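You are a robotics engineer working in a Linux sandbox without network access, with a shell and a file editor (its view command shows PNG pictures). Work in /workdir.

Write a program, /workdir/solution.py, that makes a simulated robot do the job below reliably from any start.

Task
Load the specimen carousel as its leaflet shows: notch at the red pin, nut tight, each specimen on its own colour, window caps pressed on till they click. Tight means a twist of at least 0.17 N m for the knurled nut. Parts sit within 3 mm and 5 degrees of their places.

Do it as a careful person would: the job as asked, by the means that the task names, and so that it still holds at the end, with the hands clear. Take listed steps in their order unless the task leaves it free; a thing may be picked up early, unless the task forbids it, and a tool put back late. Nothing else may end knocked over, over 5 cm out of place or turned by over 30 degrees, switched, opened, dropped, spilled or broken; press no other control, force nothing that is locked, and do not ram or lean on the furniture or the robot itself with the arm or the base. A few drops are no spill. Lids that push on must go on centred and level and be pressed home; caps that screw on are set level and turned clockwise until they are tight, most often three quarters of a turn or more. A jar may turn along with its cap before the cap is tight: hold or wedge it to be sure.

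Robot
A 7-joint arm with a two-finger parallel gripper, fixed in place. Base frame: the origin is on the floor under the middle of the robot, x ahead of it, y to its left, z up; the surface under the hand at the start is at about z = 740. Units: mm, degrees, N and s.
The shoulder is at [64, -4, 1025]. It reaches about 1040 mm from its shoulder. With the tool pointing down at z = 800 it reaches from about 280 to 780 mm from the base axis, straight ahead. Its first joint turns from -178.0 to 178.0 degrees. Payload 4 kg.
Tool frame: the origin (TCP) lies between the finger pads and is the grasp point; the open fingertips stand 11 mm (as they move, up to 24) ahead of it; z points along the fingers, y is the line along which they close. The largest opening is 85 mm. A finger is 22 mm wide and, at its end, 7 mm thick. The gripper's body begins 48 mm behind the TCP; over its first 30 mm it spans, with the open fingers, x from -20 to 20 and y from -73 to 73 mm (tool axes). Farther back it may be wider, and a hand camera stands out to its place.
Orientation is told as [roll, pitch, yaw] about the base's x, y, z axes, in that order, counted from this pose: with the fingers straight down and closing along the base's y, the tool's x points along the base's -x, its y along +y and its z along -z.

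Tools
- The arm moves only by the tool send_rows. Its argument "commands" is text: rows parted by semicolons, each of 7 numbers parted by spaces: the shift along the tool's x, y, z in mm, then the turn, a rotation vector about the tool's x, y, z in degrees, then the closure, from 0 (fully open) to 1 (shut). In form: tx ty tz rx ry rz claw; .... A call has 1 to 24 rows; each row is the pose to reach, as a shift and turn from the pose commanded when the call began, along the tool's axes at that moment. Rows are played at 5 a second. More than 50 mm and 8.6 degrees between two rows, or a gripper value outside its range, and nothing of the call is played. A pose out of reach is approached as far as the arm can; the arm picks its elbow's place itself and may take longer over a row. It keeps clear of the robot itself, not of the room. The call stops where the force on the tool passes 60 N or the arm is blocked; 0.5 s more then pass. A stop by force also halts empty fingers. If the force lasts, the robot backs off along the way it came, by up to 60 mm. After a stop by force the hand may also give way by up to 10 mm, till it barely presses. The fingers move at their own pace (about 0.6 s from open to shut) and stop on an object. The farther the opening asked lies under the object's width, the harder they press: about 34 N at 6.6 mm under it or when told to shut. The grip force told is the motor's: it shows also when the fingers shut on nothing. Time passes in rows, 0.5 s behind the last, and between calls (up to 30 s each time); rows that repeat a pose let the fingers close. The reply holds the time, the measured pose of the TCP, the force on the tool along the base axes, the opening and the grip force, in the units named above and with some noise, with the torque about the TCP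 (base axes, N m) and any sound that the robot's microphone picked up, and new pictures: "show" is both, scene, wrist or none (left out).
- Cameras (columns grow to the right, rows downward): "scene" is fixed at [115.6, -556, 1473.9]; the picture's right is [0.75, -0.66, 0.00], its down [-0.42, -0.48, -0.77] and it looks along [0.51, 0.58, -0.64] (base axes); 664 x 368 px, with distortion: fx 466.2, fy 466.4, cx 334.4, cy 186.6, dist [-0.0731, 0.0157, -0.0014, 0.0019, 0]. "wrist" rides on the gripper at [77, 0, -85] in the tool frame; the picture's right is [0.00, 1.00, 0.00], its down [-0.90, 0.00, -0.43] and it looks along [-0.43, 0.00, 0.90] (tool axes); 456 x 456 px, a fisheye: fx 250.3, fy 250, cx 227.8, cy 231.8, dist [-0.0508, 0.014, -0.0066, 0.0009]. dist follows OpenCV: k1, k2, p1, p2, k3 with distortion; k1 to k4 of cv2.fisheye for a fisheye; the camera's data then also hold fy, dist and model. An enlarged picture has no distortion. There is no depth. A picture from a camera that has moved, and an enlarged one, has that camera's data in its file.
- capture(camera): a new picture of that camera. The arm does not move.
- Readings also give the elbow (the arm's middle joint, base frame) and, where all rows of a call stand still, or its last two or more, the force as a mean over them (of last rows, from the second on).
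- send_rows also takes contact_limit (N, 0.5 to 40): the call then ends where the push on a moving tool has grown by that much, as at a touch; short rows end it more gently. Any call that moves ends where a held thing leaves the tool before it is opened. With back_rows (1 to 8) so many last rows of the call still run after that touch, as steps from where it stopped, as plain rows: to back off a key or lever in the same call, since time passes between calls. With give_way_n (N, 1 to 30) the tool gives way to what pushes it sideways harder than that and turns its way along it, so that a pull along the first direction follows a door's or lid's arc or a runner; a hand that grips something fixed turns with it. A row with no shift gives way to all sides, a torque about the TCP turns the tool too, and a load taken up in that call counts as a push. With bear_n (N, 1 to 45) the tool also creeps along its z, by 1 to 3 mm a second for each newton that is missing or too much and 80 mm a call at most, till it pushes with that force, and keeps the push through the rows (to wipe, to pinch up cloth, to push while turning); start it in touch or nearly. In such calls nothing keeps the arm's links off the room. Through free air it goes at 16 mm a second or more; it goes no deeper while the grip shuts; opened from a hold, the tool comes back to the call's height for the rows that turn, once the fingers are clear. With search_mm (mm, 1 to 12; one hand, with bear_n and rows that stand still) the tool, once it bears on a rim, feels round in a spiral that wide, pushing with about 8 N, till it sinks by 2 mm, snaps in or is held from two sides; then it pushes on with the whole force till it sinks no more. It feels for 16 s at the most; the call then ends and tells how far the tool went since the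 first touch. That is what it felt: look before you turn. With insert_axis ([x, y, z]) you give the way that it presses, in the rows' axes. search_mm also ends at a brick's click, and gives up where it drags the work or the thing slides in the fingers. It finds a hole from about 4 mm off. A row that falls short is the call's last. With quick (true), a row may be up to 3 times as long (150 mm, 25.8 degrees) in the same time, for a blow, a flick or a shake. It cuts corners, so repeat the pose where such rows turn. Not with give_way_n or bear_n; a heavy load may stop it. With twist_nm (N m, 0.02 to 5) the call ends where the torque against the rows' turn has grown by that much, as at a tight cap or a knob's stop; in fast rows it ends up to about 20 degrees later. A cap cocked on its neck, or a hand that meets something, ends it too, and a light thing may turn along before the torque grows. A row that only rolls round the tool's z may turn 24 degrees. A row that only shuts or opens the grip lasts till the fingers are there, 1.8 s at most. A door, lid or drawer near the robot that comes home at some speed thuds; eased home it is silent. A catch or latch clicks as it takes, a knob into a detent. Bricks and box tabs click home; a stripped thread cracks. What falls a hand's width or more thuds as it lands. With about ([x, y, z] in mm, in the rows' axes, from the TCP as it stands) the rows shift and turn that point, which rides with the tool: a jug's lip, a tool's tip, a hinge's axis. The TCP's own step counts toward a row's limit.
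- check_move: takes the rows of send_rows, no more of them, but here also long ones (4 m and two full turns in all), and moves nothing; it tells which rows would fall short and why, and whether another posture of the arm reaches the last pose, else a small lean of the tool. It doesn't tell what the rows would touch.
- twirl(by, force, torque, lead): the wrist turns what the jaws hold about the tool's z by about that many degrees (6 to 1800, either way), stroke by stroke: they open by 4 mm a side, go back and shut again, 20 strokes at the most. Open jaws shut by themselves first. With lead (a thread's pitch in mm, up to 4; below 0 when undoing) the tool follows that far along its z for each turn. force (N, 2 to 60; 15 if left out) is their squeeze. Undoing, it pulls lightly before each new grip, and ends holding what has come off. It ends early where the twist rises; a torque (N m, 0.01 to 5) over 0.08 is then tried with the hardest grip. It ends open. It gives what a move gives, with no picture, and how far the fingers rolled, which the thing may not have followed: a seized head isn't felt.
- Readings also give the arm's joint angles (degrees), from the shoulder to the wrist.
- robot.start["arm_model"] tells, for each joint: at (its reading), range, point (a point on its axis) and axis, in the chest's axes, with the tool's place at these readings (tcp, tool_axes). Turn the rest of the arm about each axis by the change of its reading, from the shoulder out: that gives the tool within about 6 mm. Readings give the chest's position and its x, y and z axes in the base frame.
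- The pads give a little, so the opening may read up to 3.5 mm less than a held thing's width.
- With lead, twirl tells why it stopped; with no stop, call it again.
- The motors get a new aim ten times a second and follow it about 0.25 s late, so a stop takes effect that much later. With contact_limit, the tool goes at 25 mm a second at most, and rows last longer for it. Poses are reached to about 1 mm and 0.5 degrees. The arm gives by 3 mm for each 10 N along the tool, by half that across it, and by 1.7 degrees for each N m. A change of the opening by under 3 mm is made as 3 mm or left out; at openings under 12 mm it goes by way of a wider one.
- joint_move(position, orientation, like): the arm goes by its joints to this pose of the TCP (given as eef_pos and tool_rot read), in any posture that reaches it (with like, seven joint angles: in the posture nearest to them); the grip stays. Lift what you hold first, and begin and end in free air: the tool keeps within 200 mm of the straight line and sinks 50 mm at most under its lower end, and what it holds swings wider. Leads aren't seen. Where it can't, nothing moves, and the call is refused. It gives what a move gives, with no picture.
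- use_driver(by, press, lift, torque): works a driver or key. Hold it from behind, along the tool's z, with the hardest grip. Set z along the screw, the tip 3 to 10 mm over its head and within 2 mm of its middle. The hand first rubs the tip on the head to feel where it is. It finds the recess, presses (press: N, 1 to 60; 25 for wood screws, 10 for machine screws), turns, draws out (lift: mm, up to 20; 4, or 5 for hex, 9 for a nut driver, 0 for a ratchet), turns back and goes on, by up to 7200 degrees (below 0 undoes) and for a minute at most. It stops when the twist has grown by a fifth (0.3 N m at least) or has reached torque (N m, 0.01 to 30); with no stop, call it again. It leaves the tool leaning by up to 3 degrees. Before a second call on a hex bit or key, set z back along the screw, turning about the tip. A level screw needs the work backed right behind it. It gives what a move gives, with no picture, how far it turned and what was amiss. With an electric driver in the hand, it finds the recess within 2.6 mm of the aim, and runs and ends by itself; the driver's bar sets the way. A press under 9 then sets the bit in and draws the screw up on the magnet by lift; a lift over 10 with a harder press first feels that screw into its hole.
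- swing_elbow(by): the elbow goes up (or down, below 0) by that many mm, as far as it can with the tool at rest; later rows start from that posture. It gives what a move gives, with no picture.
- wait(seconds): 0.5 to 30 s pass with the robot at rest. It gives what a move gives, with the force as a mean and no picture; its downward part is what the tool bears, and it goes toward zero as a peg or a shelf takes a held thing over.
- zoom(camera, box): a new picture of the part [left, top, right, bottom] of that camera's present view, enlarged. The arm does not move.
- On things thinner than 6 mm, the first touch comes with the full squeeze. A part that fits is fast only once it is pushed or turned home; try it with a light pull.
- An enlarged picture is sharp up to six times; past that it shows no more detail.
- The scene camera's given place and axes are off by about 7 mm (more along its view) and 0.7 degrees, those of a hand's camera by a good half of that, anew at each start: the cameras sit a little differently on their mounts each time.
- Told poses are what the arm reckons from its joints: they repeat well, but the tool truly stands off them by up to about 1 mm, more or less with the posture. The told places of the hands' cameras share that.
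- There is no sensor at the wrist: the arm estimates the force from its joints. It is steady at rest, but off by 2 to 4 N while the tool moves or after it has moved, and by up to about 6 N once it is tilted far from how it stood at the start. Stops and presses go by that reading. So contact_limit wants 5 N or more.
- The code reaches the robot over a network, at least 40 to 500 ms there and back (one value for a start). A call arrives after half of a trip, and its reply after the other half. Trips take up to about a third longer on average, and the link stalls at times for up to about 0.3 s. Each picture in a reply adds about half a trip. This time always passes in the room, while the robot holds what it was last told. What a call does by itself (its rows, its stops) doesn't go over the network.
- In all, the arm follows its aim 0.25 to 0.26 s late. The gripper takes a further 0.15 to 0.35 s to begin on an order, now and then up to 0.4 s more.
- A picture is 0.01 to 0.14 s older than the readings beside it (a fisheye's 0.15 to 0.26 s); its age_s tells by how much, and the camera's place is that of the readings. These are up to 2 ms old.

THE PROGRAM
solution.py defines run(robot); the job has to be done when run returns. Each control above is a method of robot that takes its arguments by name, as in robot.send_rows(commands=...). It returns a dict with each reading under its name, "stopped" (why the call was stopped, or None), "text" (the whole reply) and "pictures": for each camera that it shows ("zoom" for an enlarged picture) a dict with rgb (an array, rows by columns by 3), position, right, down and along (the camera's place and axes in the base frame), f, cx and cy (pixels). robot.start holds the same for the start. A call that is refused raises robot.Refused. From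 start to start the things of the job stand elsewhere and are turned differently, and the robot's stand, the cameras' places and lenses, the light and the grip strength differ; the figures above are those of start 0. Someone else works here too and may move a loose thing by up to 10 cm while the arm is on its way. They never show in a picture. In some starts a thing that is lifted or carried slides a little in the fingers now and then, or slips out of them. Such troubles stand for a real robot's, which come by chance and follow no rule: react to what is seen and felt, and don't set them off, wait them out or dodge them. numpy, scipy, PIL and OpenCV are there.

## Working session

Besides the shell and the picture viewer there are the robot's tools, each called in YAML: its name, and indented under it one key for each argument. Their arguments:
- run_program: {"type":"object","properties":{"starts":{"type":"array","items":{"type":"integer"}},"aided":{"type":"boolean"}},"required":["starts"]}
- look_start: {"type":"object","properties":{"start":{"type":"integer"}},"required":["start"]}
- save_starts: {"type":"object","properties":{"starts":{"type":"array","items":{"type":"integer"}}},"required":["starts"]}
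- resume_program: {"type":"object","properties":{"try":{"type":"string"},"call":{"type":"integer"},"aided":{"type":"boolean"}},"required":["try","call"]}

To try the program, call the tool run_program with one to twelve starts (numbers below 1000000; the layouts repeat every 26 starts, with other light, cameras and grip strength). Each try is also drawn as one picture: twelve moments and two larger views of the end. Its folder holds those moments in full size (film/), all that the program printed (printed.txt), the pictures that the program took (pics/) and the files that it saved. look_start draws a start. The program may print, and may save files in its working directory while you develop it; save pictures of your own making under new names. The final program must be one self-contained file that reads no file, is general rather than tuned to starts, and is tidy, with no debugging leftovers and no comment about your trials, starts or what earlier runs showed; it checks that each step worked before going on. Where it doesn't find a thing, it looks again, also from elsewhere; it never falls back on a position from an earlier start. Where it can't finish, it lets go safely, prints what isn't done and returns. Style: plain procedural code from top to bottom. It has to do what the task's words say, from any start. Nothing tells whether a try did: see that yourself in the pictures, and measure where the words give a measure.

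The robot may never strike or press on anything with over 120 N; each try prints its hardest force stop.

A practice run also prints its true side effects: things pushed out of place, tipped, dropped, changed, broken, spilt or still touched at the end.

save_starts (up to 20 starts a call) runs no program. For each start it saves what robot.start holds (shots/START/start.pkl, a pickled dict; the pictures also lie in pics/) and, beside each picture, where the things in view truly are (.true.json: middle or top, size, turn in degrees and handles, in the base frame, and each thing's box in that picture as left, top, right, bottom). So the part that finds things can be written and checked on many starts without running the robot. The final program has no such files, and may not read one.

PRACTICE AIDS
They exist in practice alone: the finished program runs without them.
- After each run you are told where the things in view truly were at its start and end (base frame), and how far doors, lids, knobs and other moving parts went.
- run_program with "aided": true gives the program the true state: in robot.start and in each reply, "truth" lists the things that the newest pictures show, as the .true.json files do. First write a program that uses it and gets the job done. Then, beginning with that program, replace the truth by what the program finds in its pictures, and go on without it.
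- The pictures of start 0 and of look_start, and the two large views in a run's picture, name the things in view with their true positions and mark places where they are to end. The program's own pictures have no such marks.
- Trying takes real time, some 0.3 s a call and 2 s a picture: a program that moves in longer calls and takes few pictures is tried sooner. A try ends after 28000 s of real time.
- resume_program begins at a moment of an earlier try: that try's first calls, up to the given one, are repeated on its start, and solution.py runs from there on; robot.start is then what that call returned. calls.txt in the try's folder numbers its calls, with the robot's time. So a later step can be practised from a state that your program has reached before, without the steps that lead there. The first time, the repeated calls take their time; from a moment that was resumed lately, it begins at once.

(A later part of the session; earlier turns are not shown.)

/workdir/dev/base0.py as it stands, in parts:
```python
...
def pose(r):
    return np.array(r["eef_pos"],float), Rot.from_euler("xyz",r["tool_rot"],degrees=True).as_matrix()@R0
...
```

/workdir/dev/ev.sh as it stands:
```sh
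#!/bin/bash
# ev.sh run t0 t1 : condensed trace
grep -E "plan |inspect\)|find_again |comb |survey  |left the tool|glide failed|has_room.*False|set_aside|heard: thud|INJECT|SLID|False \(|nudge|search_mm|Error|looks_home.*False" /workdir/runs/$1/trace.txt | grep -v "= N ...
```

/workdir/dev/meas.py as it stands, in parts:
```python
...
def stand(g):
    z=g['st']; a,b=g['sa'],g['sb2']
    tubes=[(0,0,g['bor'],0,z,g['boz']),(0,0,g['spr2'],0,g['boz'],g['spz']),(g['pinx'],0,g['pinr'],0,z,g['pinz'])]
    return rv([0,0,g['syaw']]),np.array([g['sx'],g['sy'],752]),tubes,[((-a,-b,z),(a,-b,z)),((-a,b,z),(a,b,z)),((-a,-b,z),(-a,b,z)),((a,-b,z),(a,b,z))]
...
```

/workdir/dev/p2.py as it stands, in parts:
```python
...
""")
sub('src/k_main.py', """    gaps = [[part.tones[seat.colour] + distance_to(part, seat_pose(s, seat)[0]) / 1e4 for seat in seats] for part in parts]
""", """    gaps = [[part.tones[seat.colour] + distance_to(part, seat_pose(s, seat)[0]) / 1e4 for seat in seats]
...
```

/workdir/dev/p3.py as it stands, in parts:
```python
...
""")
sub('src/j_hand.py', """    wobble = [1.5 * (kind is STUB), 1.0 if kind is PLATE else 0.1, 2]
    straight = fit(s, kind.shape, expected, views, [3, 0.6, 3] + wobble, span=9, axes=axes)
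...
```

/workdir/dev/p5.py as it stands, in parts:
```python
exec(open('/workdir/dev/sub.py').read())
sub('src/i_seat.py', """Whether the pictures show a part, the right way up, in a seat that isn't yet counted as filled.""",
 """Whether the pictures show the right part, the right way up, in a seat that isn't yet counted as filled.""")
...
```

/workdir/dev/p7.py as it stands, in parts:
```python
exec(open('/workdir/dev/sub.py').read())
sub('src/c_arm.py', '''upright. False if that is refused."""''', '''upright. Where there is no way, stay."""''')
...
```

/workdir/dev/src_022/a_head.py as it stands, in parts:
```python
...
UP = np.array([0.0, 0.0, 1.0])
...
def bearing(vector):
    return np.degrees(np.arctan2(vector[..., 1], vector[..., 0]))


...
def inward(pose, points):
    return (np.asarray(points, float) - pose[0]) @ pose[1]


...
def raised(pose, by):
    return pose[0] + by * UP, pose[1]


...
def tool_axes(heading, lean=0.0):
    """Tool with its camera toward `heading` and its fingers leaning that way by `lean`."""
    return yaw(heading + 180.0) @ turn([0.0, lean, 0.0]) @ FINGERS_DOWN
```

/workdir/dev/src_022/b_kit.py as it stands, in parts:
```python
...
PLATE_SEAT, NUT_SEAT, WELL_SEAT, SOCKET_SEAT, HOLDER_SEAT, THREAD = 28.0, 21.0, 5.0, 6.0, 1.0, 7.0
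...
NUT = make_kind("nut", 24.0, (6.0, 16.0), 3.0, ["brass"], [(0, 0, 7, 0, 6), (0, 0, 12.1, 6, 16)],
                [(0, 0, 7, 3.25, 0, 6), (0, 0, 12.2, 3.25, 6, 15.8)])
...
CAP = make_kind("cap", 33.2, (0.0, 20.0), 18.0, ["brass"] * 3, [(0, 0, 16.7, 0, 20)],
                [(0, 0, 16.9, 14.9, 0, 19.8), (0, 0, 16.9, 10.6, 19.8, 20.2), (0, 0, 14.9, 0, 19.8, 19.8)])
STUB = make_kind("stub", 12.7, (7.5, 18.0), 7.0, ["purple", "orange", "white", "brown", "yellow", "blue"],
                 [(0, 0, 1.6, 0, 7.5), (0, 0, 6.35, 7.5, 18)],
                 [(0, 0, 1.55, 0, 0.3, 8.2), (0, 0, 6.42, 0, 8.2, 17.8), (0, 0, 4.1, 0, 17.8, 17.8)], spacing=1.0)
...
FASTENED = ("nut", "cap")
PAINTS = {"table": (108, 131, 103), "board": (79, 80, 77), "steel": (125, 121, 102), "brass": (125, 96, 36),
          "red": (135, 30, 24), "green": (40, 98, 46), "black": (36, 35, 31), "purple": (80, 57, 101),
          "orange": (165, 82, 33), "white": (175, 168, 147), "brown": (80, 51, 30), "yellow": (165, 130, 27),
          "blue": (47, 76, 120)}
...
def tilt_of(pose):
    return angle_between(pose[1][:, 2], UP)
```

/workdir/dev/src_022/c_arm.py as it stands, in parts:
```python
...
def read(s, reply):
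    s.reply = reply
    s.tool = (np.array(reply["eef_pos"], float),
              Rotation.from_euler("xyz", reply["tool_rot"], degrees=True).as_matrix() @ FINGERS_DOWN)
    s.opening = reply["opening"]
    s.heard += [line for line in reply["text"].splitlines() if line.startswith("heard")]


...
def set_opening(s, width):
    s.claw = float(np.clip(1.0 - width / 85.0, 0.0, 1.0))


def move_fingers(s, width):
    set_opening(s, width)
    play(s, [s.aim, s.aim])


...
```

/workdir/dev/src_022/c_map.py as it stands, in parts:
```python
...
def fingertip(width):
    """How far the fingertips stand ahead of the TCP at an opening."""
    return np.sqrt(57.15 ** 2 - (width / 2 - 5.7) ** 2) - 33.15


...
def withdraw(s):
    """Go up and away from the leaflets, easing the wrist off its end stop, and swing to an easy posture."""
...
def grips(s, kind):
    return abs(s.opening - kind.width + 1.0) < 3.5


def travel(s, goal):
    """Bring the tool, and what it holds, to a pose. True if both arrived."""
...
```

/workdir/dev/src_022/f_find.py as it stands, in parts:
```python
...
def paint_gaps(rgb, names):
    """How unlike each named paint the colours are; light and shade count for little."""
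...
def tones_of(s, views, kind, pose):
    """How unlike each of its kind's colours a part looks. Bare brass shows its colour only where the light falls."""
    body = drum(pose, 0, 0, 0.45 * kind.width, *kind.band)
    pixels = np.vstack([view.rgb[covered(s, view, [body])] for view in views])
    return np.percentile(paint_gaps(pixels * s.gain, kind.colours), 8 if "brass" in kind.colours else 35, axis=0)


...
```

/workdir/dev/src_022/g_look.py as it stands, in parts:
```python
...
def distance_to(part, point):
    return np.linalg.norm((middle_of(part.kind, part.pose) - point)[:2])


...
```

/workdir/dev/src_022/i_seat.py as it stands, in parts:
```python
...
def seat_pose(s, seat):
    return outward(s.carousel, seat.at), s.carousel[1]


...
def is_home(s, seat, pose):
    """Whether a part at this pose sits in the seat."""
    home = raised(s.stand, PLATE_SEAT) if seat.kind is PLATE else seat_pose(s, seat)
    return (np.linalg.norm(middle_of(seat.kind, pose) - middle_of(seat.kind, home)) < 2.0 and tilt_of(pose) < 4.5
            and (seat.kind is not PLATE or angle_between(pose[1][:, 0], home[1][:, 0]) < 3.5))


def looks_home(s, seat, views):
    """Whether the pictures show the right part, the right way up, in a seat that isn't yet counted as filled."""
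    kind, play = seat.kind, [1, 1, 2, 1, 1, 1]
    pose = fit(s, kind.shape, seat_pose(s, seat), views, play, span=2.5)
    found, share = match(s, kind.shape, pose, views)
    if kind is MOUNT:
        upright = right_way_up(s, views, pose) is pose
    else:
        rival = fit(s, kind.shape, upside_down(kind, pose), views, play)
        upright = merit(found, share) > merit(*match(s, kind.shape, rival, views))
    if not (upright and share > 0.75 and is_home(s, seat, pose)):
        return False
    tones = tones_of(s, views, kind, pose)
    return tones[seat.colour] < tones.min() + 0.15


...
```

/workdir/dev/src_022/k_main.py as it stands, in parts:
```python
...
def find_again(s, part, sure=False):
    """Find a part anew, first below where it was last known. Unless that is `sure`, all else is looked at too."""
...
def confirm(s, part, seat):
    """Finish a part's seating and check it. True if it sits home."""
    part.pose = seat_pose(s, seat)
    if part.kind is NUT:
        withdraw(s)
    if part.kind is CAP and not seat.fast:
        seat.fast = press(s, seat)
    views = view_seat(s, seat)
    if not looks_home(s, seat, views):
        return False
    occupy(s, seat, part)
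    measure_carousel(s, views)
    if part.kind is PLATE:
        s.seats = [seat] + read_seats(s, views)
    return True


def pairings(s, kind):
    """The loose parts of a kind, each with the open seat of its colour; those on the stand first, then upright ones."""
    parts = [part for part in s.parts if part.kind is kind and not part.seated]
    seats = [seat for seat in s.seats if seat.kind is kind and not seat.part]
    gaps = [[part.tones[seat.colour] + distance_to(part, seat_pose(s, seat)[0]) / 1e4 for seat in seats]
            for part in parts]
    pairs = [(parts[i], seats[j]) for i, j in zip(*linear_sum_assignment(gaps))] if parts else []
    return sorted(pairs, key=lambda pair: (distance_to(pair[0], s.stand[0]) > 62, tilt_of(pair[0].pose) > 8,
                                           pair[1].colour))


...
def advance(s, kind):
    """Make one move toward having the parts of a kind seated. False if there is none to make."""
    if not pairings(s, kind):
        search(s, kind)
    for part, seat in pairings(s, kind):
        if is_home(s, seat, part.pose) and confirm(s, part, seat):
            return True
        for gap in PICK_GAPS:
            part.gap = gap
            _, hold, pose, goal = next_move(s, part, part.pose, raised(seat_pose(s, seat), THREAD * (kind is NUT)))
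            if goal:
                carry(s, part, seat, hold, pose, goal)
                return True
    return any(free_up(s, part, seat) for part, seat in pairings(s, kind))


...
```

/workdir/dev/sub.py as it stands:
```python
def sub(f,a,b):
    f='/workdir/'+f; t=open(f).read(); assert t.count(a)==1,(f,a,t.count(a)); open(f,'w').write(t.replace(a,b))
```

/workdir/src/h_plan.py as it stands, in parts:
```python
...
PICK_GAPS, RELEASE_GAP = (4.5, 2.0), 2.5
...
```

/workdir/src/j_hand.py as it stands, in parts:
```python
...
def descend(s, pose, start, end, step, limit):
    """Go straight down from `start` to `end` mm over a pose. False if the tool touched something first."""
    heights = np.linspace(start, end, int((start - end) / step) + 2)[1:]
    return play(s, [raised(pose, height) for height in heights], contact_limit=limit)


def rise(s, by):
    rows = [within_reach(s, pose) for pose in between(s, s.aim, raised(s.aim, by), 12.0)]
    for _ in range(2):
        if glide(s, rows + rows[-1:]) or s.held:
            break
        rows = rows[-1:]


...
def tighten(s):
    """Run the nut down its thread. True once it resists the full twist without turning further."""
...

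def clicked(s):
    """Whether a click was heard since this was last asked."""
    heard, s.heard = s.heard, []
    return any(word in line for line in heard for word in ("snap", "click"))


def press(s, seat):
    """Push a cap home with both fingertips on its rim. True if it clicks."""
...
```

run_program:
  starts: [61,62,63,64,68,70]
  aided: true

```text
start 61: the program ran to its end; ended at 2040 s after 748 calls; force stops 0; side effects: none; picture: runs/026_start61/film.png
truly, at the start (base frame, mm): carousel plate middle [704.0, 215.0, 762.0], turned -65.0 degrees; polished mount middle [502.0, 224.0, 749.0], turned 10.0 degrees; polished mount middle [577.0, 125.0, 761.0], turned -90.0 degrees; polished mount middle [577.0, 255.0, 761.0], turned -90.0 degrees; tall stub middle [469.0, -199.0, 746.0], turned 57.0 degrees; tall stub middle [658.0, -97.0, 761.0], turned -41.0 degrees; tall stub middle [532.0, -283.0, 761.0], turned -146.0 degrees; tall stub middle [479.0, -222.0, 749.0], turned -1.0 degrees; tall stub middle [633.0, -220.0, 761.0], turned -11.0 degrees; tall stub middle [797.0, 108.0, 749.0], turned -127.0 degrees; knurled nut middle [665.0, 95.0, 760.0], turned 93.0 degrees; window cap middle [751.0, -42.0, 762.0], turned -169.0 degrees; window cap middle [727.0, -185.0, 762.0], turned -90.0 degrees; window cap middle [716.0, -255.0, 762.0], turned -27.0 degrees; loading stand middle [652.0, 0.0, 781.0], turned -90.0 degrees; carousel kit board middle [652.0, 0.0, 750.0], turned -90.0 degrees
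truly, at the end (base frame, mm): carousel plate middle [652.0, -1.0, 790.0], turned -91.0 degrees; polished mount middle [612.0, 0.0, 794.0], turned 10.0 degrees; polished mount middle [672.0, -35.0, 794.0], turned -110.0 degrees; polished mount middle [672.0, 34.0, 794.0], turned -81.0 degrees; tall stub middle [618.0, -34.0, 795.0], turned -18.0 degrees; tall stub middle [639.0, -47.0, 795.0], turned -60.0 degrees; tall stub middle [694.0, -12.0, 795.0], turned -76.0 degrees; tall stub middle [694.0, 10.0, 795.0], turned 93.0 degrees; tall stub middle [640.0, 46.0, 795.0], turned 9.0 degrees; tall stub middle [618.0, 34.0, 795.0], turned 69.0 degrees; knurled nut middle [652.0, -1.0, 809.0], turned -26.0 degrees; window cap middle [673.0, 34.0, 795.0], turned 130.0 degrees; window cap middle [672.0, -35.0, 795.0], turned 0.0 degrees; window cap middle [612.0, 0.0, 795.0], turned 44.0 degrees; loading stand middle [652.0, -1.0, 781.0], turned -90.0 degrees; carousel kit board middle [652.0, 0.0, 750.0], turned -90.0 degrees
The carousel is loaded.
t=2040 650:search(cap); 734:INJECT(stub); 877:INJECT(stub); 1000:INJECT(stub); 1193:search(stub); 1227:INJECT(stub); 1322:INJECT(stub); 1418:INJECT(stub); 1612:search(stub); 1683:pick(stub); 2002:search(stub)

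start 62: the program ran to its end; ended at 1748 s after 674 calls; force stops 0; side effects: none; picture: runs/026_start62/film.png
truly, at the start (base frame, mm): carousel plate middle [685.0, -310.0, 762.0], turned -110.0 degrees; polished mount middle [578.0, -238.0, 761.0], turned -135.0 degrees; polished mount middle [532.0, -284.0, 761.0], turned -135.0 degrees; polished mount middle [624.0, -192.0, 761.0], turned -135.0 degrees; tall stub middle [222.0, -612.0, 749.0], turned 40.0 degrees; tall stub middle [440.0, -467.0, 761.0], turned -83.0 degrees; tall stub middle [274.0, -554.0, 761.0], turned -28.0 degrees; tall stub middle [241.0, -424.0, 749.0], turned -116.0 degrees; tall stub middle [334.0, -521.0, 761.0], turned 29.0 degrees; tall stub middle [542.0, -547.0, 761.0], turned 94.0 degrees; knurled nut middle [633.0, -445.0, 760.0], turned -152.0 degrees; window cap middle [476.0, -530.0, 762.0], turned -81.0 degrees; window cap middle [456.0, -612.0, 762.0], turned -28.0 degrees; window cap middle [369.0, -659.0, 762.0], turned -135.0 degrees; loading stand middle [496.0, -426.0, 781.0], turned -135.0 degrees; carousel kit board middle [496.0, -426.0, 750.0], turned -135.0 degrees
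truly, at the end (base frame, mm): carousel plate middle [497.0, -426.0, 790.0], turned -136.0 degrees; polished mount middle [468.0, -398.0, 794.0], turned -155.0 degrees; polished mount middle [486.0, -465.0, 794.0], turned -156.0 degrees; polished mount middle [535.0, -417.0, 794.0], turned -155.0 degrees; tall stub middle [449.0, -426.0, 795.0], turned 74.0 degrees; tall stub middle [455.0, -450.0, 795.0], turned 165.0 degrees; tall stub middle [518.0, -464.0, 795.0], turned 56.0 degrees; tall stub middle [534.0, -448.0, 795.0], turned -135.0 degrees; tall stub middle [521.0, -385.0, 795.0], turned -47.0 degrees; tall stub middle [497.0, -378.0, 795.0], turned 0.0 degrees; knurled nut middle [496.0, -426.0, 809.0], turned -179.0 degrees; window cap middle [486.0, -465.0, 795.0], turned -1.0 degrees; window cap middle [535.0, -416.0, 795.0], turned 11.0 degrees; window cap middle [469.0, -398.0, 795.0], turned -115.0 degrees; loading stand middle [496.0, -426.0, 781.0], turned -135.0 degrees; carousel kit board middle [496.0, -426.0, 750.0], turned -135.0 degrees
The carousel is loaded.
t=1748 690:INJECT(cap); 692:pick(cap); 870:INJECT(stub); 873:pick(stub); 988:INJECT(stub); 1056:INJECT(stub); 1156:INJECT(stub); 1370:INJECT(stub); 1452:slid(stub); 1593:slid(stub)

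start 63: the program ran to its end; ended at 3047 s after 1100 calls; force stops 0; side effects: none; picture: runs/026_start63/film.png
truly, at the start (base frame, mm): carousel plate middle [704.0, 265.0, 762.0], turned -65.0 degrees; polished mount middle [577.0, 240.0, 761.0], turned -90.0 degrees; polished mount middle [577.0, 175.0, 761.0], turned -90.0 degrees; polished mount middle [577.0, 305.0, 761.0], turned -90.0 degrees; tall stub middle [591.0, -181.0, 761.0], turned -156.0 degrees; tall stub middle [824.0, 36.0, 749.0], turned -29.0 degrees; tall stub middle [484.0, -135.0, 749.0], turned -169.0 degrees; tall stub middle [539.0, -236.0, 761.0], turned 7.0 degrees; tall stub middle [588.0, -259.0, 761.0], turned -79.0 degrees; tall stub middle [820.0, 95.0, 749.0], turned 140.0 degrees; knurled nut middle [722.0, 150.0, 760.0], turned -90.0 degrees; window cap middle [767.0, -47.0, 762.0], turned 140.0 degrees; window cap middle [714.0, -136.0, 762.0], turned 32.0 degrees; window cap middle [730.0, -255.0, 762.0], turned 134.0 degrees
truly, at the end (base frame, mm): carousel plate middle [652.0, 49.0, 790.0], turned -90.0 degrees; polished mount middle [612.0, 49.0, 794.0], turned -123.0 degrees; polished mount middle [672.0, 15.0, 794.0], turned -140.0 degrees; polished mount middle [672.0, 84.0, 794.0], turned -91.0 degrees; tall stub middle [618.0, 15.0, 795.0], turned -97.0 degrees; tall stub middle [640.0, 3.0, 795.0], turned 136.0 degrees; tall stub middle [694.0, 38.0, 795.0], turned -143.0 degrees; tall stub middle [693.0, 61.0, 795.0], turned 30.0 degrees; tall stub middle [639.0, 95.0, 795.0], turned -49.0 degrees; tall stub middle [680.0, 47.0, 791.0], turned -142.0 degrees; knurled nut middle [652.0, 50.0, 809.0], turned -119.0 degrees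; window cap middle [672.0, 84.0, 795.0], turned 82.0 degrees; window cap middle [672.0, 15.0, 795.0], turned 116.0 degrees; window cap middle [612.0, 49.0, 795.0], turned 108.0 degrees; loading stand middle [652.0, 50.0, 781.0], turned -90.0 degrees; carousel kit board middle [652.0, 50.0, 750.0], turned -90.0 degrees
Not done: a stub is not in its seat, and the steps after it are left out
t=3047 231:pick(nut); 527:INJECT(mount); 658:INJECT(mount); 661:pick(mount); 707:INJECT(mount); 710:pick(mount); 943:INJECT(stub); 1034:looks_home(stub); 1034:confirm(stub stub); 1080:looks_home(stub); 1080:confirm(stub stub); 1113:looks_home(stub); 1113:confirm(stub stub); 1170:INJECT(stub); 1229:pick(stub); 1652:INJECT(stub); 2362:search(stub); 2674:slid(stub)

start 64: the program ran to its end; ended at 1024 s after 501 calls; force stops 2, the hardest at 60 N; side effects: none; picture: runs/026_start64/film.png
truly, at the start (base frame, mm): carousel plate middle [754.0, 265.0, 762.0], turned -65.0 degrees; polished mount middle [543.0, 179.0, 752.0], turned 91.0 degrees; polished mount middle [627.0, 175.0, 761.0], turned -90.0 degrees; polished mount middle [627.0, 305.0, 761.0], turned -90.0 degrees; tall stub middle [584.0, -144.0, 761.0], turned -64.0 degrees; tall stub middle [826.0, 80.0, 761.0], turned -156.0 degrees; tall stub middle [520.0, -141.0, 749.0], turned 115.0 degrees; tall stub middle [583.0, -116.0, 761.0], turned 6.0 degrees; tall stub middle [537.0, -106.0, 749.0], turned -47.0 degrees; tall stub middle [569.0, -78.0, 761.0], turned -145.0 degrees; knurled nut middle [697.0, 148.0, 760.0], turned 149.0 degrees; window cap middle [777.0, -102.0, 762.0], turned -77.0 degrees; window cap middle [759.0, -166.0, 762.0], turned 110.0 degrees; window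 cap middle [782.0, -231.0, 762.0], turned 169.0 degrees; loading stand middle [702.0, 50.0, 781.0], turned -90.0 degrees; carousel kit board middle [702.0, 50.0, 750.0], turned -90.0 degrees
truly, at the end (base frame, mm): carousel plate middle [580.0, 72.0, 793.0], turned -23.0 degrees; polished mount middle [543.0, 179.0, 752.0], turned 91.0 degrees; polished mount middle [627.0, 175.0, 761.0], turned -90.0 degrees; polished mount middle [627.0, 305.0, 761.0], turned -90.0 degrees; tall stub middle [584.0, -144.0, 761.0], turned -64.0 degrees; tall stub middle [826.0, 80.0, 761.0], turned -156.0 degrees; tall stub middle [520.0, -141.0, 749.0], turned 115.0 degrees; tall stub middle [583.0, -116.0, 761.0], turned 6.0 degrees; tall stub middle [537.0, -106.0, 749.0], turned -47.0 degrees; tall stub middle [569.0, -78.0, 761.0], turned -145.0 degrees; knurled nut middle [577.0, 72.0, 816.0], turned -88.0 degrees; window cap middle [777.0, -102.0, 762.0], turned -77.0 degrees; window cap middle [759.0, -166.0, 762.0], turned 110.0 degrees; window cap middle [782.0, -231.0, 762.0], turned 169.0 degrees; loading stand middle [581.0, 72.0, 784.0], turned -21.0 degrees; carousel kit board middle [702.0, 50.0, 750.0], turned -90.0 degrees
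Not done: a nut is not in its seat, and the steps after it are left out
t=1024 213:INJECT(nut); 369:INJECT(nut); 416:INJECT(nut); 418:pick(nut); 545:tighten(nut); 566:looks_home(nut); 566:confirm(nut nut); 609:INJECT(nut); 612:pick(nut); 654:INJECT(nut); 712:INJECT(nut); 715:withdraw(nut)

start 68: the program ran to its end; ended at 1266 s after 523 calls; force stops 0; side effects: none; picture: runs/026_start68/film.png
truly, at the start (base frame, mm): carousel plate middle [704.0, 315.0, 762.0], turned -65.0 degrees; polished mount middle [503.0, 316.0, 749.0], turned 63.0 degrees; polished mount middle [496.0, 407.0, 749.0], turned 9.0 degrees; polished mount middle [528.0, 247.0, 761.0], turned -164.0 degrees; tall stub middle [492.0, -129.0, 749.0], turned 168.0 degrees; tall stub middle [627.0, -38.0, 761.0], turned -141.0 degrees; tall stub middle [612.0, -240.0, 749.0], turned -116.0 degrees; tall stub middle [610.0, -139.0, 761.0], turned -100.0 degrees; tall stub middle [502.0, -185.0, 749.0], turned -23.0 degrees; tall stub middle [819.0, 154.0, 749.0], turned 101.0 degrees; knurled nut middle [760.0, 133.0, 760.0], turned -126.0 degrees; window cap middle [752.0, 59.0, 762.0], turned 111.0 degrees; window cap middle [727.0, -73.0, 762.0], turned 41.0 degrees; window cap middle [744.0, -195.0, 762.0], turned -78.0 degrees; loading stand middle [652.0, 100.0, 781.0], turned -90.0 degrees; carousel kit board middle [652.0, 100.0, 750.0], turned -90.0 degrees
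truly, at the end (base frame, mm): carousel plate middle [652.0, 99.0, 790.0], turned -89.0 degrees; polished mount middle [612.0, 98.0, 794.0], turned 74.0 degrees; polished mount middle [673.0, 64.0, 794.0], turned -36.0 degrees; polished mount middle [671.0, 134.0, 794.0], turned -162.0 degrees; tall stub middle [619.0, 64.0, 795.0], turned 125.0 degrees; tall stub middle [641.0, 52.0, 795.0], turned 170.0 degrees; tall stub middle [695.0, 89.0, 795.0], turned -24.0 degrees; tall stub middle [694.0, 111.0, 795.0], turned -112.0 degrees; tall stub middle [639.0, 145.0, 795.0], turned -17.0 degrees; tall stub middle [618.0, 132.0, 795.0], turned 152.0 degrees; knurled nut middle [653.0, 99.0, 809.0], turned -143.0 degrees; window cap middle [672.0, 134.0, 795.0], turned 107.0 degrees; window cap middle [673.0, 65.0, 795.0], turned 118.0 degrees; window cap middle [613.0, 98.0, 795.0], turned -7.0 degrees; loading stand middle [653.0, 99.0, 781.0], turned -90.0 degrees; carousel kit board middle [652.0, 100.0, 750.0], turned -90.0 degrees
The carousel is loaded.
t=1266 550:INJECT(cap); 552:pick(cap); 594:INJECT(cap); 656:INJECT(cap); 658:pick(cap); 967:INJECT(stub); 970:pick(stub); 1179:INJECT(stub); 1182:pick(stub)

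start 70: the program ran to its end; ended at 1378 s after 514 calls; force stops 0; side effects: none; picture: runs/026_start70/film.png
truly, at the start (base frame, mm): carousel plate middle [704.0, 165.0, 762.0], turned -65.0 degrees; polished mount middle [577.0, 140.0, 761.0], turned -90.0 degrees; polished mount middle [502.0, 98.0, 749.0], turned -105.0 degrees; polished mount middle [577.0, 205.0, 761.0], turned -90.0 degrees; tall stub middle [475.0, -272.0, 746.0], turned 89.0 degrees; tall stub middle [662.0, -168.0, 761.0], turned -154.0 degrees; tall stub middle [508.0, -358.0, 749.0], turned 122.0 degrees; tall stub middle [493.0, -317.0, 749.0], turned -169.0 degrees; tall stub middle [619.0, -354.0, 761.0], turned 76.0 degrees; tall stub middle [815.0, -24.0, 749.0], turned -23.0 degrees; knurled nut middle [748.0, 17.0, 760.0], turned -124.0 degrees; window cap middle [765.0, -157.0, 762.0], turned 179.0 degrees; window cap middle [750.0, -241.0, 762.0], turned -103.0 degrees; window cap middle [747.0, -336.0, 762.0], turned -78.0 degrees; loading stand middle [652.0, -50.0, 781.0], turned -90.0 degrees; carousel kit board middle [652.0, -50.0, 750.0], turned -90.0 degrees
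truly, at the end (base frame, mm): carousel plate middle [652.0, -51.0, 790.0], turned -91.0 degrees; polished mount middle [612.0, -50.0, 794.0], turned -111.0 degrees; polished mount middle [672.0, -86.0, 794.0], turned -110.0 degrees; polished mount middle [673.0, -16.0, 794.0], turned -106.0 degrees; tall stub middle [618.0, -84.0, 795.0], turned -130.0 degrees; tall stub middle [639.0, -97.0, 795.0], turned -140.0 degrees; tall stub middle [694.0, -62.0, 795.0], turned 81.0 degrees; tall stub middle [694.0, -40.0, 795.0], turned -172.0 degrees; tall stub middle [641.0, -4.0, 795.0], turned 105.0 degrees; tall stub middle [619.0, -16.0, 795.0], turned 37.0 degrees; knurled nut middle [652.0, -50.0, 809.0], turned -146.0 degrees; window cap middle [673.0, -16.0, 795.0], turned -142.0 degrees; window cap middle [672.0, -86.0, 795.0], turned -170.0 degrees; window cap middle [612.0, -50.0, 795.0], turned -54.0 degrees; loading stand middle [652.0, -50.0, 781.0], turned -91.0 degrees; carousel kit board middle [652.0, -50.0, 750.0], turned -90.0 degrees
The carousel is loaded.
t=1378 701:INJECT(stub); 704:pick(stub); 789:INJECT(stub); 992:INJECT(stub); 1193:search(stub)
```

```bash
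cd /workdir; awk '$1>=455 && $1<=625' runs/026_start64/trace.txt | sed -e 's/  */ /g' | grep -v " match \|spots\|carousel shift" | cut -c1-300
```

```text
 456.4 #243 send_rows {'contact_limit': 10} p [698.9, 76.2, 830.6] F [0.8, 1.5, 2.7] open 32.4 q [18, 59, 34, 56, -33, 74, -64] 
 458.1 #244 send_rows {'contact_limit': 8} p [699.5, 75.3, 819.7] F [0.1, 1.5, 2.0] open 32.4 q [18, 61, 35, 55, -35, 74, -63] 
 462.4 = True (pick) 
 462.4 put ([702.5 50.1 808.3] lean 180) goal(final=True entry=3.0 drop=0.0 b[-0.3 0.1 56.3] tilt 0.0@-111)
 466.0 measure_hold 
 466.0 = [v248 False] (measure_hold) 
 466.0 hold shift [0.01, -0.62, 0.0] turn [-0. -0. -0.] share 0.94 err[-1.3 0.5 0.8] ttilt 4 
 466.0 has_room ([702.5 49.2 842.2] lean 0) -> True 
 466.0 insert ([702. 49.8 808. ] lean 180) goal(final=True entry=3.0 drop=0.0 b[-0.3 0.1 56.3] tilt 0.0@-111)
 467.4 #250 send_rows {'contact_limit': 7} p [701.9, 49.4, 843.4] F [0.6, 0.9, 1.6] open 24.3 q [13, 56, 21, 55, -18, 71, 10] stopped in row 6: touch
 469.4 = True (insert) 
 469.4 = True (put) 
 469.4 tighten 
 469.4 #251 twirl {'by': 1800, 'force': 15, 'torque': 0.25, 'lead': 1.0} p [702.5, 50.5, 845.3] F [0.4, 0.6, 1.6] open 0.0 q [8, 56, 8, 53, -7, 72, -18] fingers rolled: 733.0 | strokes: 6 | stopped: the grip shut on nothing
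 544.8 = False (tighten) 
 547.5 confirm <nut brass 0.03 b[-0.3 0.1 56.3] tilt 0.0@-111 err[0.5 0.1 3.3] ttilt 0> seat(nut brass)
 550.0 #255 joint_move p [503.1, 50.3, 1040.3] F [0.1, -0.4, 1.1] open 28.8 q [9, 13, 2, 94, 1, 64, -7] 
 552.2 withdraw -> None 
 566.1 looks_home seat(nut brass) [v257 v259 v262] -> False 
 566.1 = False (confirm) 
 566.1 find_again <nut brass 0.03 b[-0.7 -0.2 49. ] tilt 0.0@-112 err[ 0. -0.2 -4. ] ttilt 0> False
 566.1 inspect [nut] [702. 49.8 809. ]
 571.9 = <nut brass 0.03 b[-1.2 0.2 54.4] tilt 2.4@-26 err[-0.2 0.1 1.3] ttilt 0> (inspect) 
 571.9 survey [[-130 0] [-130 250] [70 250] [70 0] [70 -250] [-130 -250]]
 589.5 = [v268 v270 v272 v274 v276 v278] (survey) 
 589.5 take_stock [v268 v270 v272 v274 v276 v278]
 589.5 inspect [nut] [701.8 50.1 814.3]
 597.1 = <nut brass 0.03 b[-0.9 -0.1 53.9] tilt 1.6@-44 err[ 0. -0.3 0.9] ttilt 0> (inspect) 
 597.1 = None (take_stock) 
 597.1 = None (find_again) 4cpu
 597.1 = None (carry) 5cpu
 597.1 plan 0.8 goal(final=True entry=3.0 drop=0.0 b[-0.7 -0.2 56. ] tilt 0.0@-112) pitch 0 inhand [ 0. 0. 16.7] j [ 4. 57. 0. 53. -1. 71. -48.] [ 4. 56. 0. 55. -0. 69. 0.]
 597.1 carry <nut brass 0.03 b[-0.9 -0.1 53.9] tilt 1.6@-44 err[ 0. -0.3 0.9] ttilt 0> seat(nut brass) ([ 0. 0. 27.7] lean 0) ([702. 49.8 808. ] lean 180) goal(final=True entry=3.0 drop=0.0 b[-0.7 -0.2 56. ] tilt 0.0@-112)
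 597.1 pick <nut brass 0.03 b[-0.9 -0.1 53.9] tilt 1.6@-44 err[ 0. -0.3 0.9] ttilt 0> ([ 0. 0. 27.7] lean 0)
 602.9 #285 send_rows {'contact_limit': 10} p [702.8, 50.2, 845.1] F [0.8, 1.0, 1.6] open 33.3 q [6, 57, 5, 52, -6, 73, -46] 
 604.6 #286 send_rows {'contact_limit': 8} p [702.2, 49.6, 833.1] F [1.8, 0.6, 0.1] open 33.3 q [6, 57, 5, 53, -6, 71, -46] 
 609.0 INJECT b[-0.2 0.2 83.9] tilt 1.3@-50
 611.5 glide failed #290 ([702.5 50. 863.5] lean 2) ([703.1 49.7 879.9] lean 1) [5.8, 54.8, 5.4, 49.5, -5.6, 76.7, -46.6] None
 611.5 = False (pick) 
 611.5 find_again <nut brass 0.03 b[ -0.1 0.2 100.3] tilt 1.3@-50 err[ 0.7 0.1 47.3] ttilt 0> False
 611.5 inspect [nut] [702.7 50.1 819. ]
 617.9 = <nut brass 0.03 b[-1.3 0.1 54.2] tilt 0.9@-127 err[-0.6 0. 1.2] ttilt 0> (inspect) 
 617.9 survey [[-130 0] [-130 250] [70 250] [70 0] [70 -250] [-130 -250]]
```

```bash
cd /workdir && awk '$1>=712 && $1<=830' runs/026_start64/trace.txt | sed -e 's/  */ /g' | grep -E "#|plan|glide|hold shift" | cut -c1-250; echo; awk '$1>=430 && $1<=457' runs/026_start64/trace.txt | grep plan | cut -c1-250; echo; grep -h twirl runs/025_start2[03]/trace.txt runs/026_start6[13]/trace.txt | sed -e 's/  */ /g' -e "s/{.*}//" | cut -c1-230
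```

```text
 712.2 #353 send_rows {} p [596.6, 47.1, 880.7] F [2.4, 2.5, 1.6] open 32.4 q [4, 70, -2, 26, 0, 118, -1] out of reach, approached as far as the arm can: row 2 (row 2: joint 6 at its end (1 is at the shoulder); short by 6.0 mm and 0.0 degrees) | stop
 713.6 #354 send_rows {} p [596.6, 47.1, 880.6] F [2.5, 2.5, 1.6] open 0.0 q [4, 70, -2, 26, 0, 118, -1] stops so far: 4
 715.2 glide failed #354 ([ 553.9 43.7 1040. ] lean 35) ([596.6 47.1 880.6] lean 33) [3.6, 69.9, -2.5, 25.6, 0.3, 117.7, -0.7] None
 715.2 #355 send_rows {} p [702.6, 48.9, 850.6] F [0.8, 0.9, 1.9] open 0.0 q [3, 56, -2, 53, 2, 71, -1] stops so far: 4
 717.7 #356 send_rows {} p [677.7, 107.1, 870.6] F [-0.1, -0.6, 1.7] open 85.2 q [8, 52, -5, 58, 4, 70, 3] stops so far: 4
 720.5 #358 send_rows {} p [678.5, -8.7, 870.3] F [0.9, 0.7, 0.8] open 85.2 q [0, 51, 2, 60, -2, 69, -13] stops so far: 4
 722.9 #360 send_rows {} p [511.1, 49.5, 984.1] F [0.4, 0.4, 1.7] open 85.2 q [5, 16, -2, 100, 2, 54, -9] stops so far: 4
 726.1 #362 send_rows {} p [511.6, 300.2, 984.9] F [0.4, 1.5, 1.4] open 85.2 q [34, 29, -5, 81, 10, 63, -42] stops so far: 4
 729.0 #364 send_rows {} p [711.7, 300.7, 984.9] F [1.1, 0.3, 2.0] open 85.2 q [26, 58, -3, 24, 7, 89, -27] stops so far: 4
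 731.9 #366 send_rows {} p [712.1, 49.6, 985.5] F [0.4, -0.1, 1.6] open 85.2 q [2, 44, -5, 54, 5, 73, -7] stops so far: 4
 734.9 #368 send_rows {} p [711.9, -200.4, 986.2] F [0.9, 1.3, 1.9] open 85.2 q [-21, 49, -6, 43, 2, 78, 17] stops so far: 4
 737.8 #370 send_rows {} p [511.5, -199.8, 984.4] F [0.8, 0.6, 2.1] open 85.2 q [-34, 22, -10, 92, 0, 57, 25] stops so far: 4
 740.6 #372 send_rows {} p [558.3, -39.3, 819.7] F [-0.6, -0.2, 0.5] open 85.2 q [-18, 37, -8, 104, -14, 32, -7] stops so far: 4
 744.5 #374 send_rows {} p [559.5, -18.3, 821.6] F [0.1, 0.7, 1.4] open 85.2 q [6, 36, 1, 105, 21, 31, 8] stops so far: 4
 748.1 #376 send_rows {} p [581.2, -85.4, 985.4] F [0.7, 0.3, 1.3] open 85.2 q [-13, 26, -3, 86, -1, 59, 10] stops so far: 4
 751.1 #378 send_rows {} p [582.2, 185.0, 983.3] F [-0.7, 0.0, 1.6] open 85.2 q [19, 30, -4, 79, 6, 62, -25] stops so far: 4
 754.1 #380 send_rows {} p [701.5, 184.5, 985.5] F [0.6, -0.4, 1.5] open 85.2 q [16, 46, -3, 49, 6, 75, -19] stops so far: 4
 756.2 #382 send_rows {} p [650.3, 410.5, 985.5] F [0.4, 0.3, 1.8] open 85.2 q [37, 60, 0, 19, 6, 93, -37] stops so far: 4
 759.0 #384 send_rows {} p [442.4, 450.3, 985.6] F [0.3, 1.2, 2.2] open 85.2 q [53, 37, -2, 66, 10, 71, -57] stops so far: 4
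 761.8 #386 send_rows {} p [381.6, 185.8, 984.3] F [0.0, 0.5, 1.5] open 85.2 q [34, 7, 0, 112, 7, 53, -38] stops so far: 4
 764.8 #388 send_rows {} p [382.1, -85.3, 985.0] F [1.1, 1.7, 2.3] open 85.2 q [5, 0, 24, 119, -4, 51, 21] stops so far: 4
 767.8 #390 send_rows {} p [440.8, -350.0, 985.6] F [0.1, 0.7, 1.6] open 85.2 q [-26, 28, 33, 86, -25, 66, 64] stops so far: 4
 770.7 #392 send_rows {} p [695.1, -345.8, 985.9] F [1.3, 1.2, 0.8] open 85.2 q [-27, 61, 27, 20, -30, 93, 35] stops so far: 4
 773.8 #394 send_rows {} p [701.9, -85.0, 985.0] F [0.2, 0.7, 1.2] open 85.2 q [6, 44, 33, 57, -26, 75, 22] stops so far: 4
 777.0 #396 send_rows {} p [551.0, -37.5, 821.1] F [-0.7, 0.8, 1.3] open 85.2 q [6, 38, 27, 106, -47, 41, 22] stops so far: 4
 781.7 #398 send_rows {} p [551.8, -15.8, 821.4] F [0.3, 0.5, 0.5] open 85.2 q [27, 38, 32, 108, -17, 29, 42] stops so far: 4
 785.3 #400 send_rows {} p [702.2, 38.4, 882.8] F [0.8, 0.7, 0.4] open 85.2 q [22, 60, 53, 52, -44, 84, -72] stops so far: 4
 790.8 #402 swing_elbow {'by': 300} p [702.2, 38.4, 883.4] F [1.3, 0.8, 1.6] open 85.2 q [7, 54, 10, 51, -8, 76, -89] out of reach, approached as far as the arm can: row 1 | stops so far: 4
 793.2 #403 send_rows {} p [688.7, 98.3, 889.2] F [0.6, 1.1, -0.1] open 85.2 q [19, 56, 9, 48, 8, 80, -76] stops so far: 4
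 795.9 #405 send_rows {} p [702.3, 60.7, 883.5] F [0.8, 0.9, 1.0] open 85.2 q [-4, 57, -27, 49, 23, 78, 74] stops so far: 4
 801.6 #406 send_rows {} p [702.4, 60.7, 883.6] F [0.8, 0.9, 1.0] open 85.2 q [-4, 57, -27, 49, 23, 78, 74] stops so far: 4
 802.3 #408 send_rows {} p [511.6, 49.6, 984.6] F [0.3, -0.6, 0.8] open 85.2 q [-2, 17, -12, 100, 6, 54, -12] stops so far: 4

  449.7 plan 5.4 goal(final=True entry=3.0 drop=0.0 b[-0.3  0.1 56.3] tilt 0.0@-111) pitch 0 inhand [ 0.   0.  22.7] j [  5.  58.   0.  55.  -3.  68. -79.] [ 4. 56.  0. 54. -0. 70.  0.]

 322.5 #149 twirl  p [651.6, 49.3, 831.9] F [1.0, -0.2, 0.5] open 37.2 q [26, 55, 44, 72, -38, 67, -165] fingers rolled: 910.0 | strokes: 6
 385.5 #150 twirl  p [652.1, 49.7, 831.1] F [0.8, -0.5, -0.4] open 36.4 q [26, 55, 44, 72, -37, 67, -167] fingers rolled: 900.0 | strokes: 6
 457.8 #151 twirl  p [651.8, 50.0, 830.8] F [3.6, 0.6, 0.7] open 37.2 q [5, 49, 0, 71, 1, 59, -7] fingers rolled: 350.0 | strokes: 5 | stopped: the twist at the wrist rose to the torque asked for
 506.4 #152 twirl  p [651.8, 50.0, 831.0] F [2.2, 1.7, -1.3] open 36.0 q [5, 49, 0, 71, 1, 59, -8] fingers rolled: 1.0 | strokes: 2 | stopped: the twist at the wrist rose to the torque asked for
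 242.9 #123 twirl  p [651.8, -0.1, 833.4] F [-1.5, -1.5, 2.0] open 38.1 q [21, 54, 45, 73, -38, 67, -166] fingers rolled: 910.0 | strokes: 6
 305.6 #124 twirl  p [651.7, 0.4, 833.0] F [-0.8, -0.5, 1.6] open 38.1 q [22, 54, 45, 73, -38, 67, -167] fingers rolled: 900.0 | strokes: 6
 377.5 #125 twirl  p [651.2, 0.5, 832.7] F [-0.5, -0.1, -0.1] open 37.1 q [4, 49, 7, 72, -6, 58, -29] fingers rolled: 363.0 | strokes: 5 | stopped: the twist at the wrist rose to the torque asked for
 427.0 #126 twirl  p [651.3, 0.4, 832.7] F [0.5, 0.3, 1.4] open 36.5 q [4, 49, 8, 72, -6, 58, -31] fingers rolled: 2.0 | strokes: 2 | stopped: the twist at the wrist rose to the torque asked for
 243.1 #115 twirl  p [652.0, -0.8, 831.8] F [-1.2, 1.0, 0.5] open 37.1 q [19, 54, 41, 71, -35, 68, -158] fingers rolled: 900.0 | strokes: 6
 307.3 #116 twirl  p [652.3, -0.5, 829.7] F [-0.7, 1.9, 0.5] open 35.8 q [19, 54, 41, 71, -36, 68, -158] fingers rolled: 720.0 | strokes: 5
 366.8 #117 twirl  p [652.1, -0.3, 827.8] F [-1.8, 1.1, -0.6] open 35.8 q [12, 51, 26, 71, -24, 63, -101] fingers rolled: 682.0 | strokes: 6 | stopped: the twist at the wrist rose to the torque asked for
 433.7 #118 twirl  p [652.2, 0.1, 827.8] F [-0.4, 0.9, -0.3] open 36.5 q [13, 51, 27, 72, -24, 62, -102] fingers rolled: 1.0 | strokes: 2 | stopped: the twist at the wrist rose to the torque asked for
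 292.8 #133 twirl  p [651.9, 49.6, 832.6] F [-2.6, -0.6, 1.5] open 37.7 q [23, 54, 40, 71, -34, 67, -168] fingers rolled: 910.0 | strokes: 6
 355.8 #134 twirl  p [651.6, 49.9, 830.2] F [-0.2, -1.0, 0.9] open 37.7 q [24, 54, 40, 72, -35, 66, -157] fingers rolled: 890.0 | strokes: 6
 428.1 #135 twirl  p [651.9, 49.4, 828.8] F [-1.1, -1.9, 0.9] open 37.2 q [19, 51, 29, 72, -26, 62, -113] fingers rolled: 332.0 | strokes: 4 | stopped: the twist at the wrist rose to the torque asked for
 468.5 #136 twirl  p [651.8, 49.8, 827.9] F [0.0, -1.3, -0.2] open 37.2 q [19, 52, 29, 72, -26, 62, -114] fingers rolled: 1.0 | strokes: 2 | stopped: the twist at the wrist rose to the torque asked for
```

```bash
cd /workdir && dev/ev.sh 026_start63 900 1300 200 | grep -v survey; echo ...;  dev/ev.sh 026_start63 2690 3100 200| uniq -f1 -c
```

```text
 915.9 #334 send_rows {} p [673.6, 14.5, 842.8] F [-2.4, -1.7, 1.0] open 22.8 q [0, 52, -3, 64, 3, 65, -63] stopped in row 4: the held thing left the tool
 917.4 glide failed #334 ([674.7 14.3 873.8] lean 0) ([673.6 14.5 842.8] lean 0) [-0.1, 51.7, -3.0, 63.6, 2.7, 64.8, -62.6] stopped in row 4: the held thing left the tool
 926.1 plan 4.2 goal(final=True entry=7.0 drop=0.0 b[40.8 11.7 34. ] tilt 0.0@123) pitch 0 inhand [ 0. 0. 22.] j [-26. 47. 0. 87. 0. 46. 1.] [ 5. 56. 0. 58. 0. 66. -45.]
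 943.1 INJECT b[ -17.8 -176.3 36.6] tilt 0.0@0
 946.1 glide failed #348 ([694.2 59.7 840.4] lean 0) ([ 634.6 -128.3 839.7] lean 0) [-18.1, 49.1, -10.6, 70.8, 9.0, 60.8, -24.1] None
 946.1 = False (put) 
 946.1 find_again <stub purple 0.11 b[ -18.4 -176.4 52.3] tilt 0.1@-121 err[27.3 49.9 55.3] ttilt 90> False
 995.6 = <stub yellow 0.14 b[ -54.3 -229.2 6.3] tilt 90.0@11 err[ 0.1 -1.1 0.3] ttilt 90> (inspect) 
 995.6 plan 7.3 goal(final=True entry=7.0 drop=0.0 b[40.8 11.7 34. ] tilt 0.0@123) pitch 10 inhand [ 0. 0. 21.] j [ 7. 73. 0. 30. 0. 67. -2.] [ 9. 51. 0. 70. 9. 52. -54.]
 1034.2 looks_home seat(stub purple) [v388 v390] -> False 
 1034.2 = False (confirm) 
 1034.2 find_again <stub brown 0.17 b[41. 12.3 34. ] tilt 0.0@117 err[ 0.2 -0.5 -0. ] ttilt 0> False
 1040.7 = <stub brown 0.15 b[40.4 11.8 34.1] tilt 0.6@-8 err[-0.4 -1. 0.1] ttilt 0> (inspect) 
 1071.7 = <stub brown 0.15 b[40.7 11.9 34.8] tilt 0.6@42 err[-0.1 -0.9 0.8] ttilt 0> (inspect) 
 1080.3 looks_home seat(stub purple) [v412 v414] -> False 
 1080.3 = False (confirm) 
 1080.3 plan 4.4 goal(final=True entry=7.0 drop=0.0 b[41. 12.3 34. ] tilt 0.0@117) pitch 0 inhand [ 0. 0. 23.] j [ 5. 56. 0. 58. 0. 66. -50.] [ 5. 56. 0. 58. 0. 66. -50.]
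 1113.1 looks_home seat(stub purple) [v429 v431] -> False 
 1113.1 = False (confirm) 
 1113.1 find_again <stub brown 0.15 b[40.9 12.1 34. ] tilt 0.0@115 err[ 0. -0.7 -0. ] ttilt 1> False
 1119.6 = <stub brown 0.15 b[40.6 11.5 34.3] tilt 0.5@31 err[-0.2 -1.3 0.3] ttilt 1> (inspect) 
 1151.6 = <stub brown 0.15 b[40.8 11. 34.2] tilt 0.8@37 err[ 0. -1.7 0.2] ttilt 1> (inspect) 
 1151.6 plan 4.9 goal(final=True entry=7.0 drop=0.0 b[-34.7 34.4 34. ] tilt 0.0@115) pitch 0 inhand [ 0. 0. 23.] j [ 6. 57. 0. 57. 0. 67. -46.] [ 8. 47. 0. 78. 0. 55. 57.]
 1169.5 INJECT b[-5.8 26.1 77.8] tilt 0.2@51
 1172.5 glide failed #460 ([618.3 82.6 841.2] lean 0) ([646.5 74.3 881.5] lean 0) [-4.5, 48.9, -24.8, 66.4, 19.9, 69.0, 4.8] None
 1172.5 = False (put) 
 1172.5 find_again <stub brown 0.15 b[-6.6 26. 93.3] tilt 0.3@25 err[-36.4 26.3 63.3] ttilt 90> False
 1221.7 = <stub white 0.22 b[ -73.6 -229.1 18. ] tilt 180.0@38 err[ 0. -1.6 0. ] ttilt 180> (inspect) 
 1221.7 plan 6.9 goal(final=True entry=7.0 drop=0.0 b[ 41. -10.2 34. ] tilt 0.0@115) pitch 0 inhand [ 0. 0. 24.] j [-19. 49. 0. 80. 0. 50. 14.] [ 3. 56. 0. 58. 0. 66. 42.]
 1229.2 = False (pick) 
 1229.2 find_again <stub yellow 0.15 b[ -62. -230.1 0. ] tilt 0.0@113 err[11.6 -2.7 0. ] ttilt 180> False
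 1247.6 = <stub white 0.24 b[ -73.8 -229. 18. ] tilt 180.0@164 err[-0.2 -1.5 0. ] ttilt 180> (inspect) 
...
      1  2691.6 survey
     10  2751.5 comb
      1  2977.1 survey
```

```bash
cd /workdir && python - <<'E'
exec(open('/workdir/dev/sub.py').read())
sub('src/j_hand.py', '''def clicked(s):
''', '''def tighten_anew(s, seat):
    """Take the nut that sits on the spindle deep between the pads, and tighten it. True if it is tight."""
    at = seat_pose(s, seat)[0] + (NUT.band[0] + 3 + fingertip(NUT.width)) * UP
    tool, tight = (at, tool_axes(bearing(at - s.shoulder))), False
    set_opening(s, NUT.width + 2 * PICK_GAPS[0])
    if travel(s, raised(tool, 25)) and descend(s, tool, 25, 0, 3, 8):
        move_fingers(s, 0.0)
        tight = grips(s, NUT) and tighten(s)
        move_fingers(s, NUT.width + 2 * RELEASE_GAP)
    rise(s, 30)
    return tight


def clicked(s):
''')
sub('src/k_main.py', '''    if part.kind is NUT:
        withdraw(s)
    if part.kind is CAP and not seat.fast:
        seat.fast = press(s, seat)
''', '''    if not seat.fast:
        seat.fast = tighten_anew(s, seat) if part.kind is NUT else press(s, seat)
    if part.kind is NUT:
        withdraw(s)
''')
sub('src/i_seat.py', '''def looks_home(s, seat, views):
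''', '''def is_engaged(s, seat, pose):
    """Whether a nut or cap at this pose is so far onto its seat that a pull on it could lift the whole stand."""
    x, y, z = inward(seat_pose(s, seat), pose[0])
    return seat.kind.name in FASTENED and np.hypot(x, y) < 3.0 and z < THREAD + 2.0 and tilt_of(pose) < 8.0


def mismatch(tones, seat):
    """From 0, where a seat's colour is the likeliest for a part, to 1, where it plainly isn't the part's."""
    return min((tones[seat.colour] - tones.min()) / 0.15, 1.0)


def looks_home(s, seat, views):
''')
sub('src/i_seat.py', '''    if not (upright and share > 0.75 and is_home(s, seat, pose)):
        return False
    tones = tones_of(s, views, kind, pose)
    return tones[seat.colour] < tones.min() + 0.15
''', '''    return upright and share > 0.75 and is_home(s, seat, pose) and mismatch(tones_of(s, views, kind, pose), seat) < 1
''')
sub('src/k_main.py', '''    """The loose parts of a kind, each with the open seat of its colour; those on the stand first, then upright ones."""
''', '''    """The loose parts of a kind, each with the open seat of its colour; those on the stand first, then plain cases."""
''')
sub('src/k_main.py', '''    gaps = [[part.tones[seat.colour] + distance_to(part, seat_pose(s, seat)[0]) / 1e4 for seat in seats]
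            for part in parts]
''', '''    gaps = [[mismatch(part.tones, seat) + part.tones[seat.colour] + distance_to(part, seat_pose(s, seat)[0]) / 1e4
             for seat in seats] for part in parts]
''')
sub('src/k_main.py', '''    return sorted(pairs, key=lambda pair: (distance_to(pair[0], s.stand[0]) > 62, tilt_of(pair[0].pose) > 8,
                                           pair[1].colour))
''', '''    return sorted(pairs, key=lambda pair: (distance_to(pair[0], s.stand[0]) > 62, mismatch(pair[0].tones, pair[1]) == 1,
                                           tilt_of(pair[0].pose) > 8, pair[1].colour))
''')
sub('src/k_main.py', '''        if is_home(s, seat, part.pose) and confirm(s, part, seat):
            return True
''', '''        if is_engaged(s, seat, part.pose):
            seat.fast = seat.fast and is_home(s, seat, part.pose)
            if not confirm(s, part, seat):
                find_again(s, part, True)
            return True
        if is_home(s, seat, part.pose) and confirm(s, part, seat):
            return True
''')
E
grep -h "inspect) *$" runs/01[68]*/trace.txt runs/02[256]*/trace.txt | grep -o "<\(stub\|mount\) [a-z]* [0-9.]* .* ttilt [0-9]*" | awk '{t=$NF; t=(t<20?0:t>160?180:90); n[$1" "$2" "t]++; s[$1" "$2" "t]+=$3} END{for(k in n) printf "%s n=%d %.2f; ", k,n[k],s[k]/n[k]}'; python - <<'E'
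exec(open('/workdir/dev/lib.py').read())
print(); print(paint_gaps(np.array([PAINTS[c] for c in STUB.colours]),STUB.colours))
E
```

```text
<stub brown 90 n=5 0.11; <mount black 0 n=15 0.11; <mount red 0 n=15 0.21; <stub yellow 0 n=12 0.18; <stub blue 0 n=16 0.17; <stub yellow 90 n=12 0.16; <stub purple 90 n=12 0.10; <mount green 0 n=15 0.12; <mount black 90 n=2 0.09; <stub brown 0 n=20 0.16; <mount green 90 n=2 0.11; <stub orange 0 n=19 0.18; <stub white 90 n=7 0.09; <stub white 180 n=16 0.24; <mount red 90 n=1 0.11; <stub blue 90 n=11 0.14; <stub orange 90 n=8 0.15; <stub white 0 n=15 0.14; <stub purple 0 n=26 0.14; 
[[0.   1.17 0.57 0.8  1.43 0.53]
 [1.17 0.   0.93 0.46 0.41 1.54]
 [0.57 0.93 0.   0.72 1.08 0.78]
 [0.8  0.46 0.72 0.   0.72 1.14]
 [1.43 0.41 1.08 0.72 0.   1.7 ]
 [0.53 1.54 0.78 1.14 1.7  0.  ]]
```

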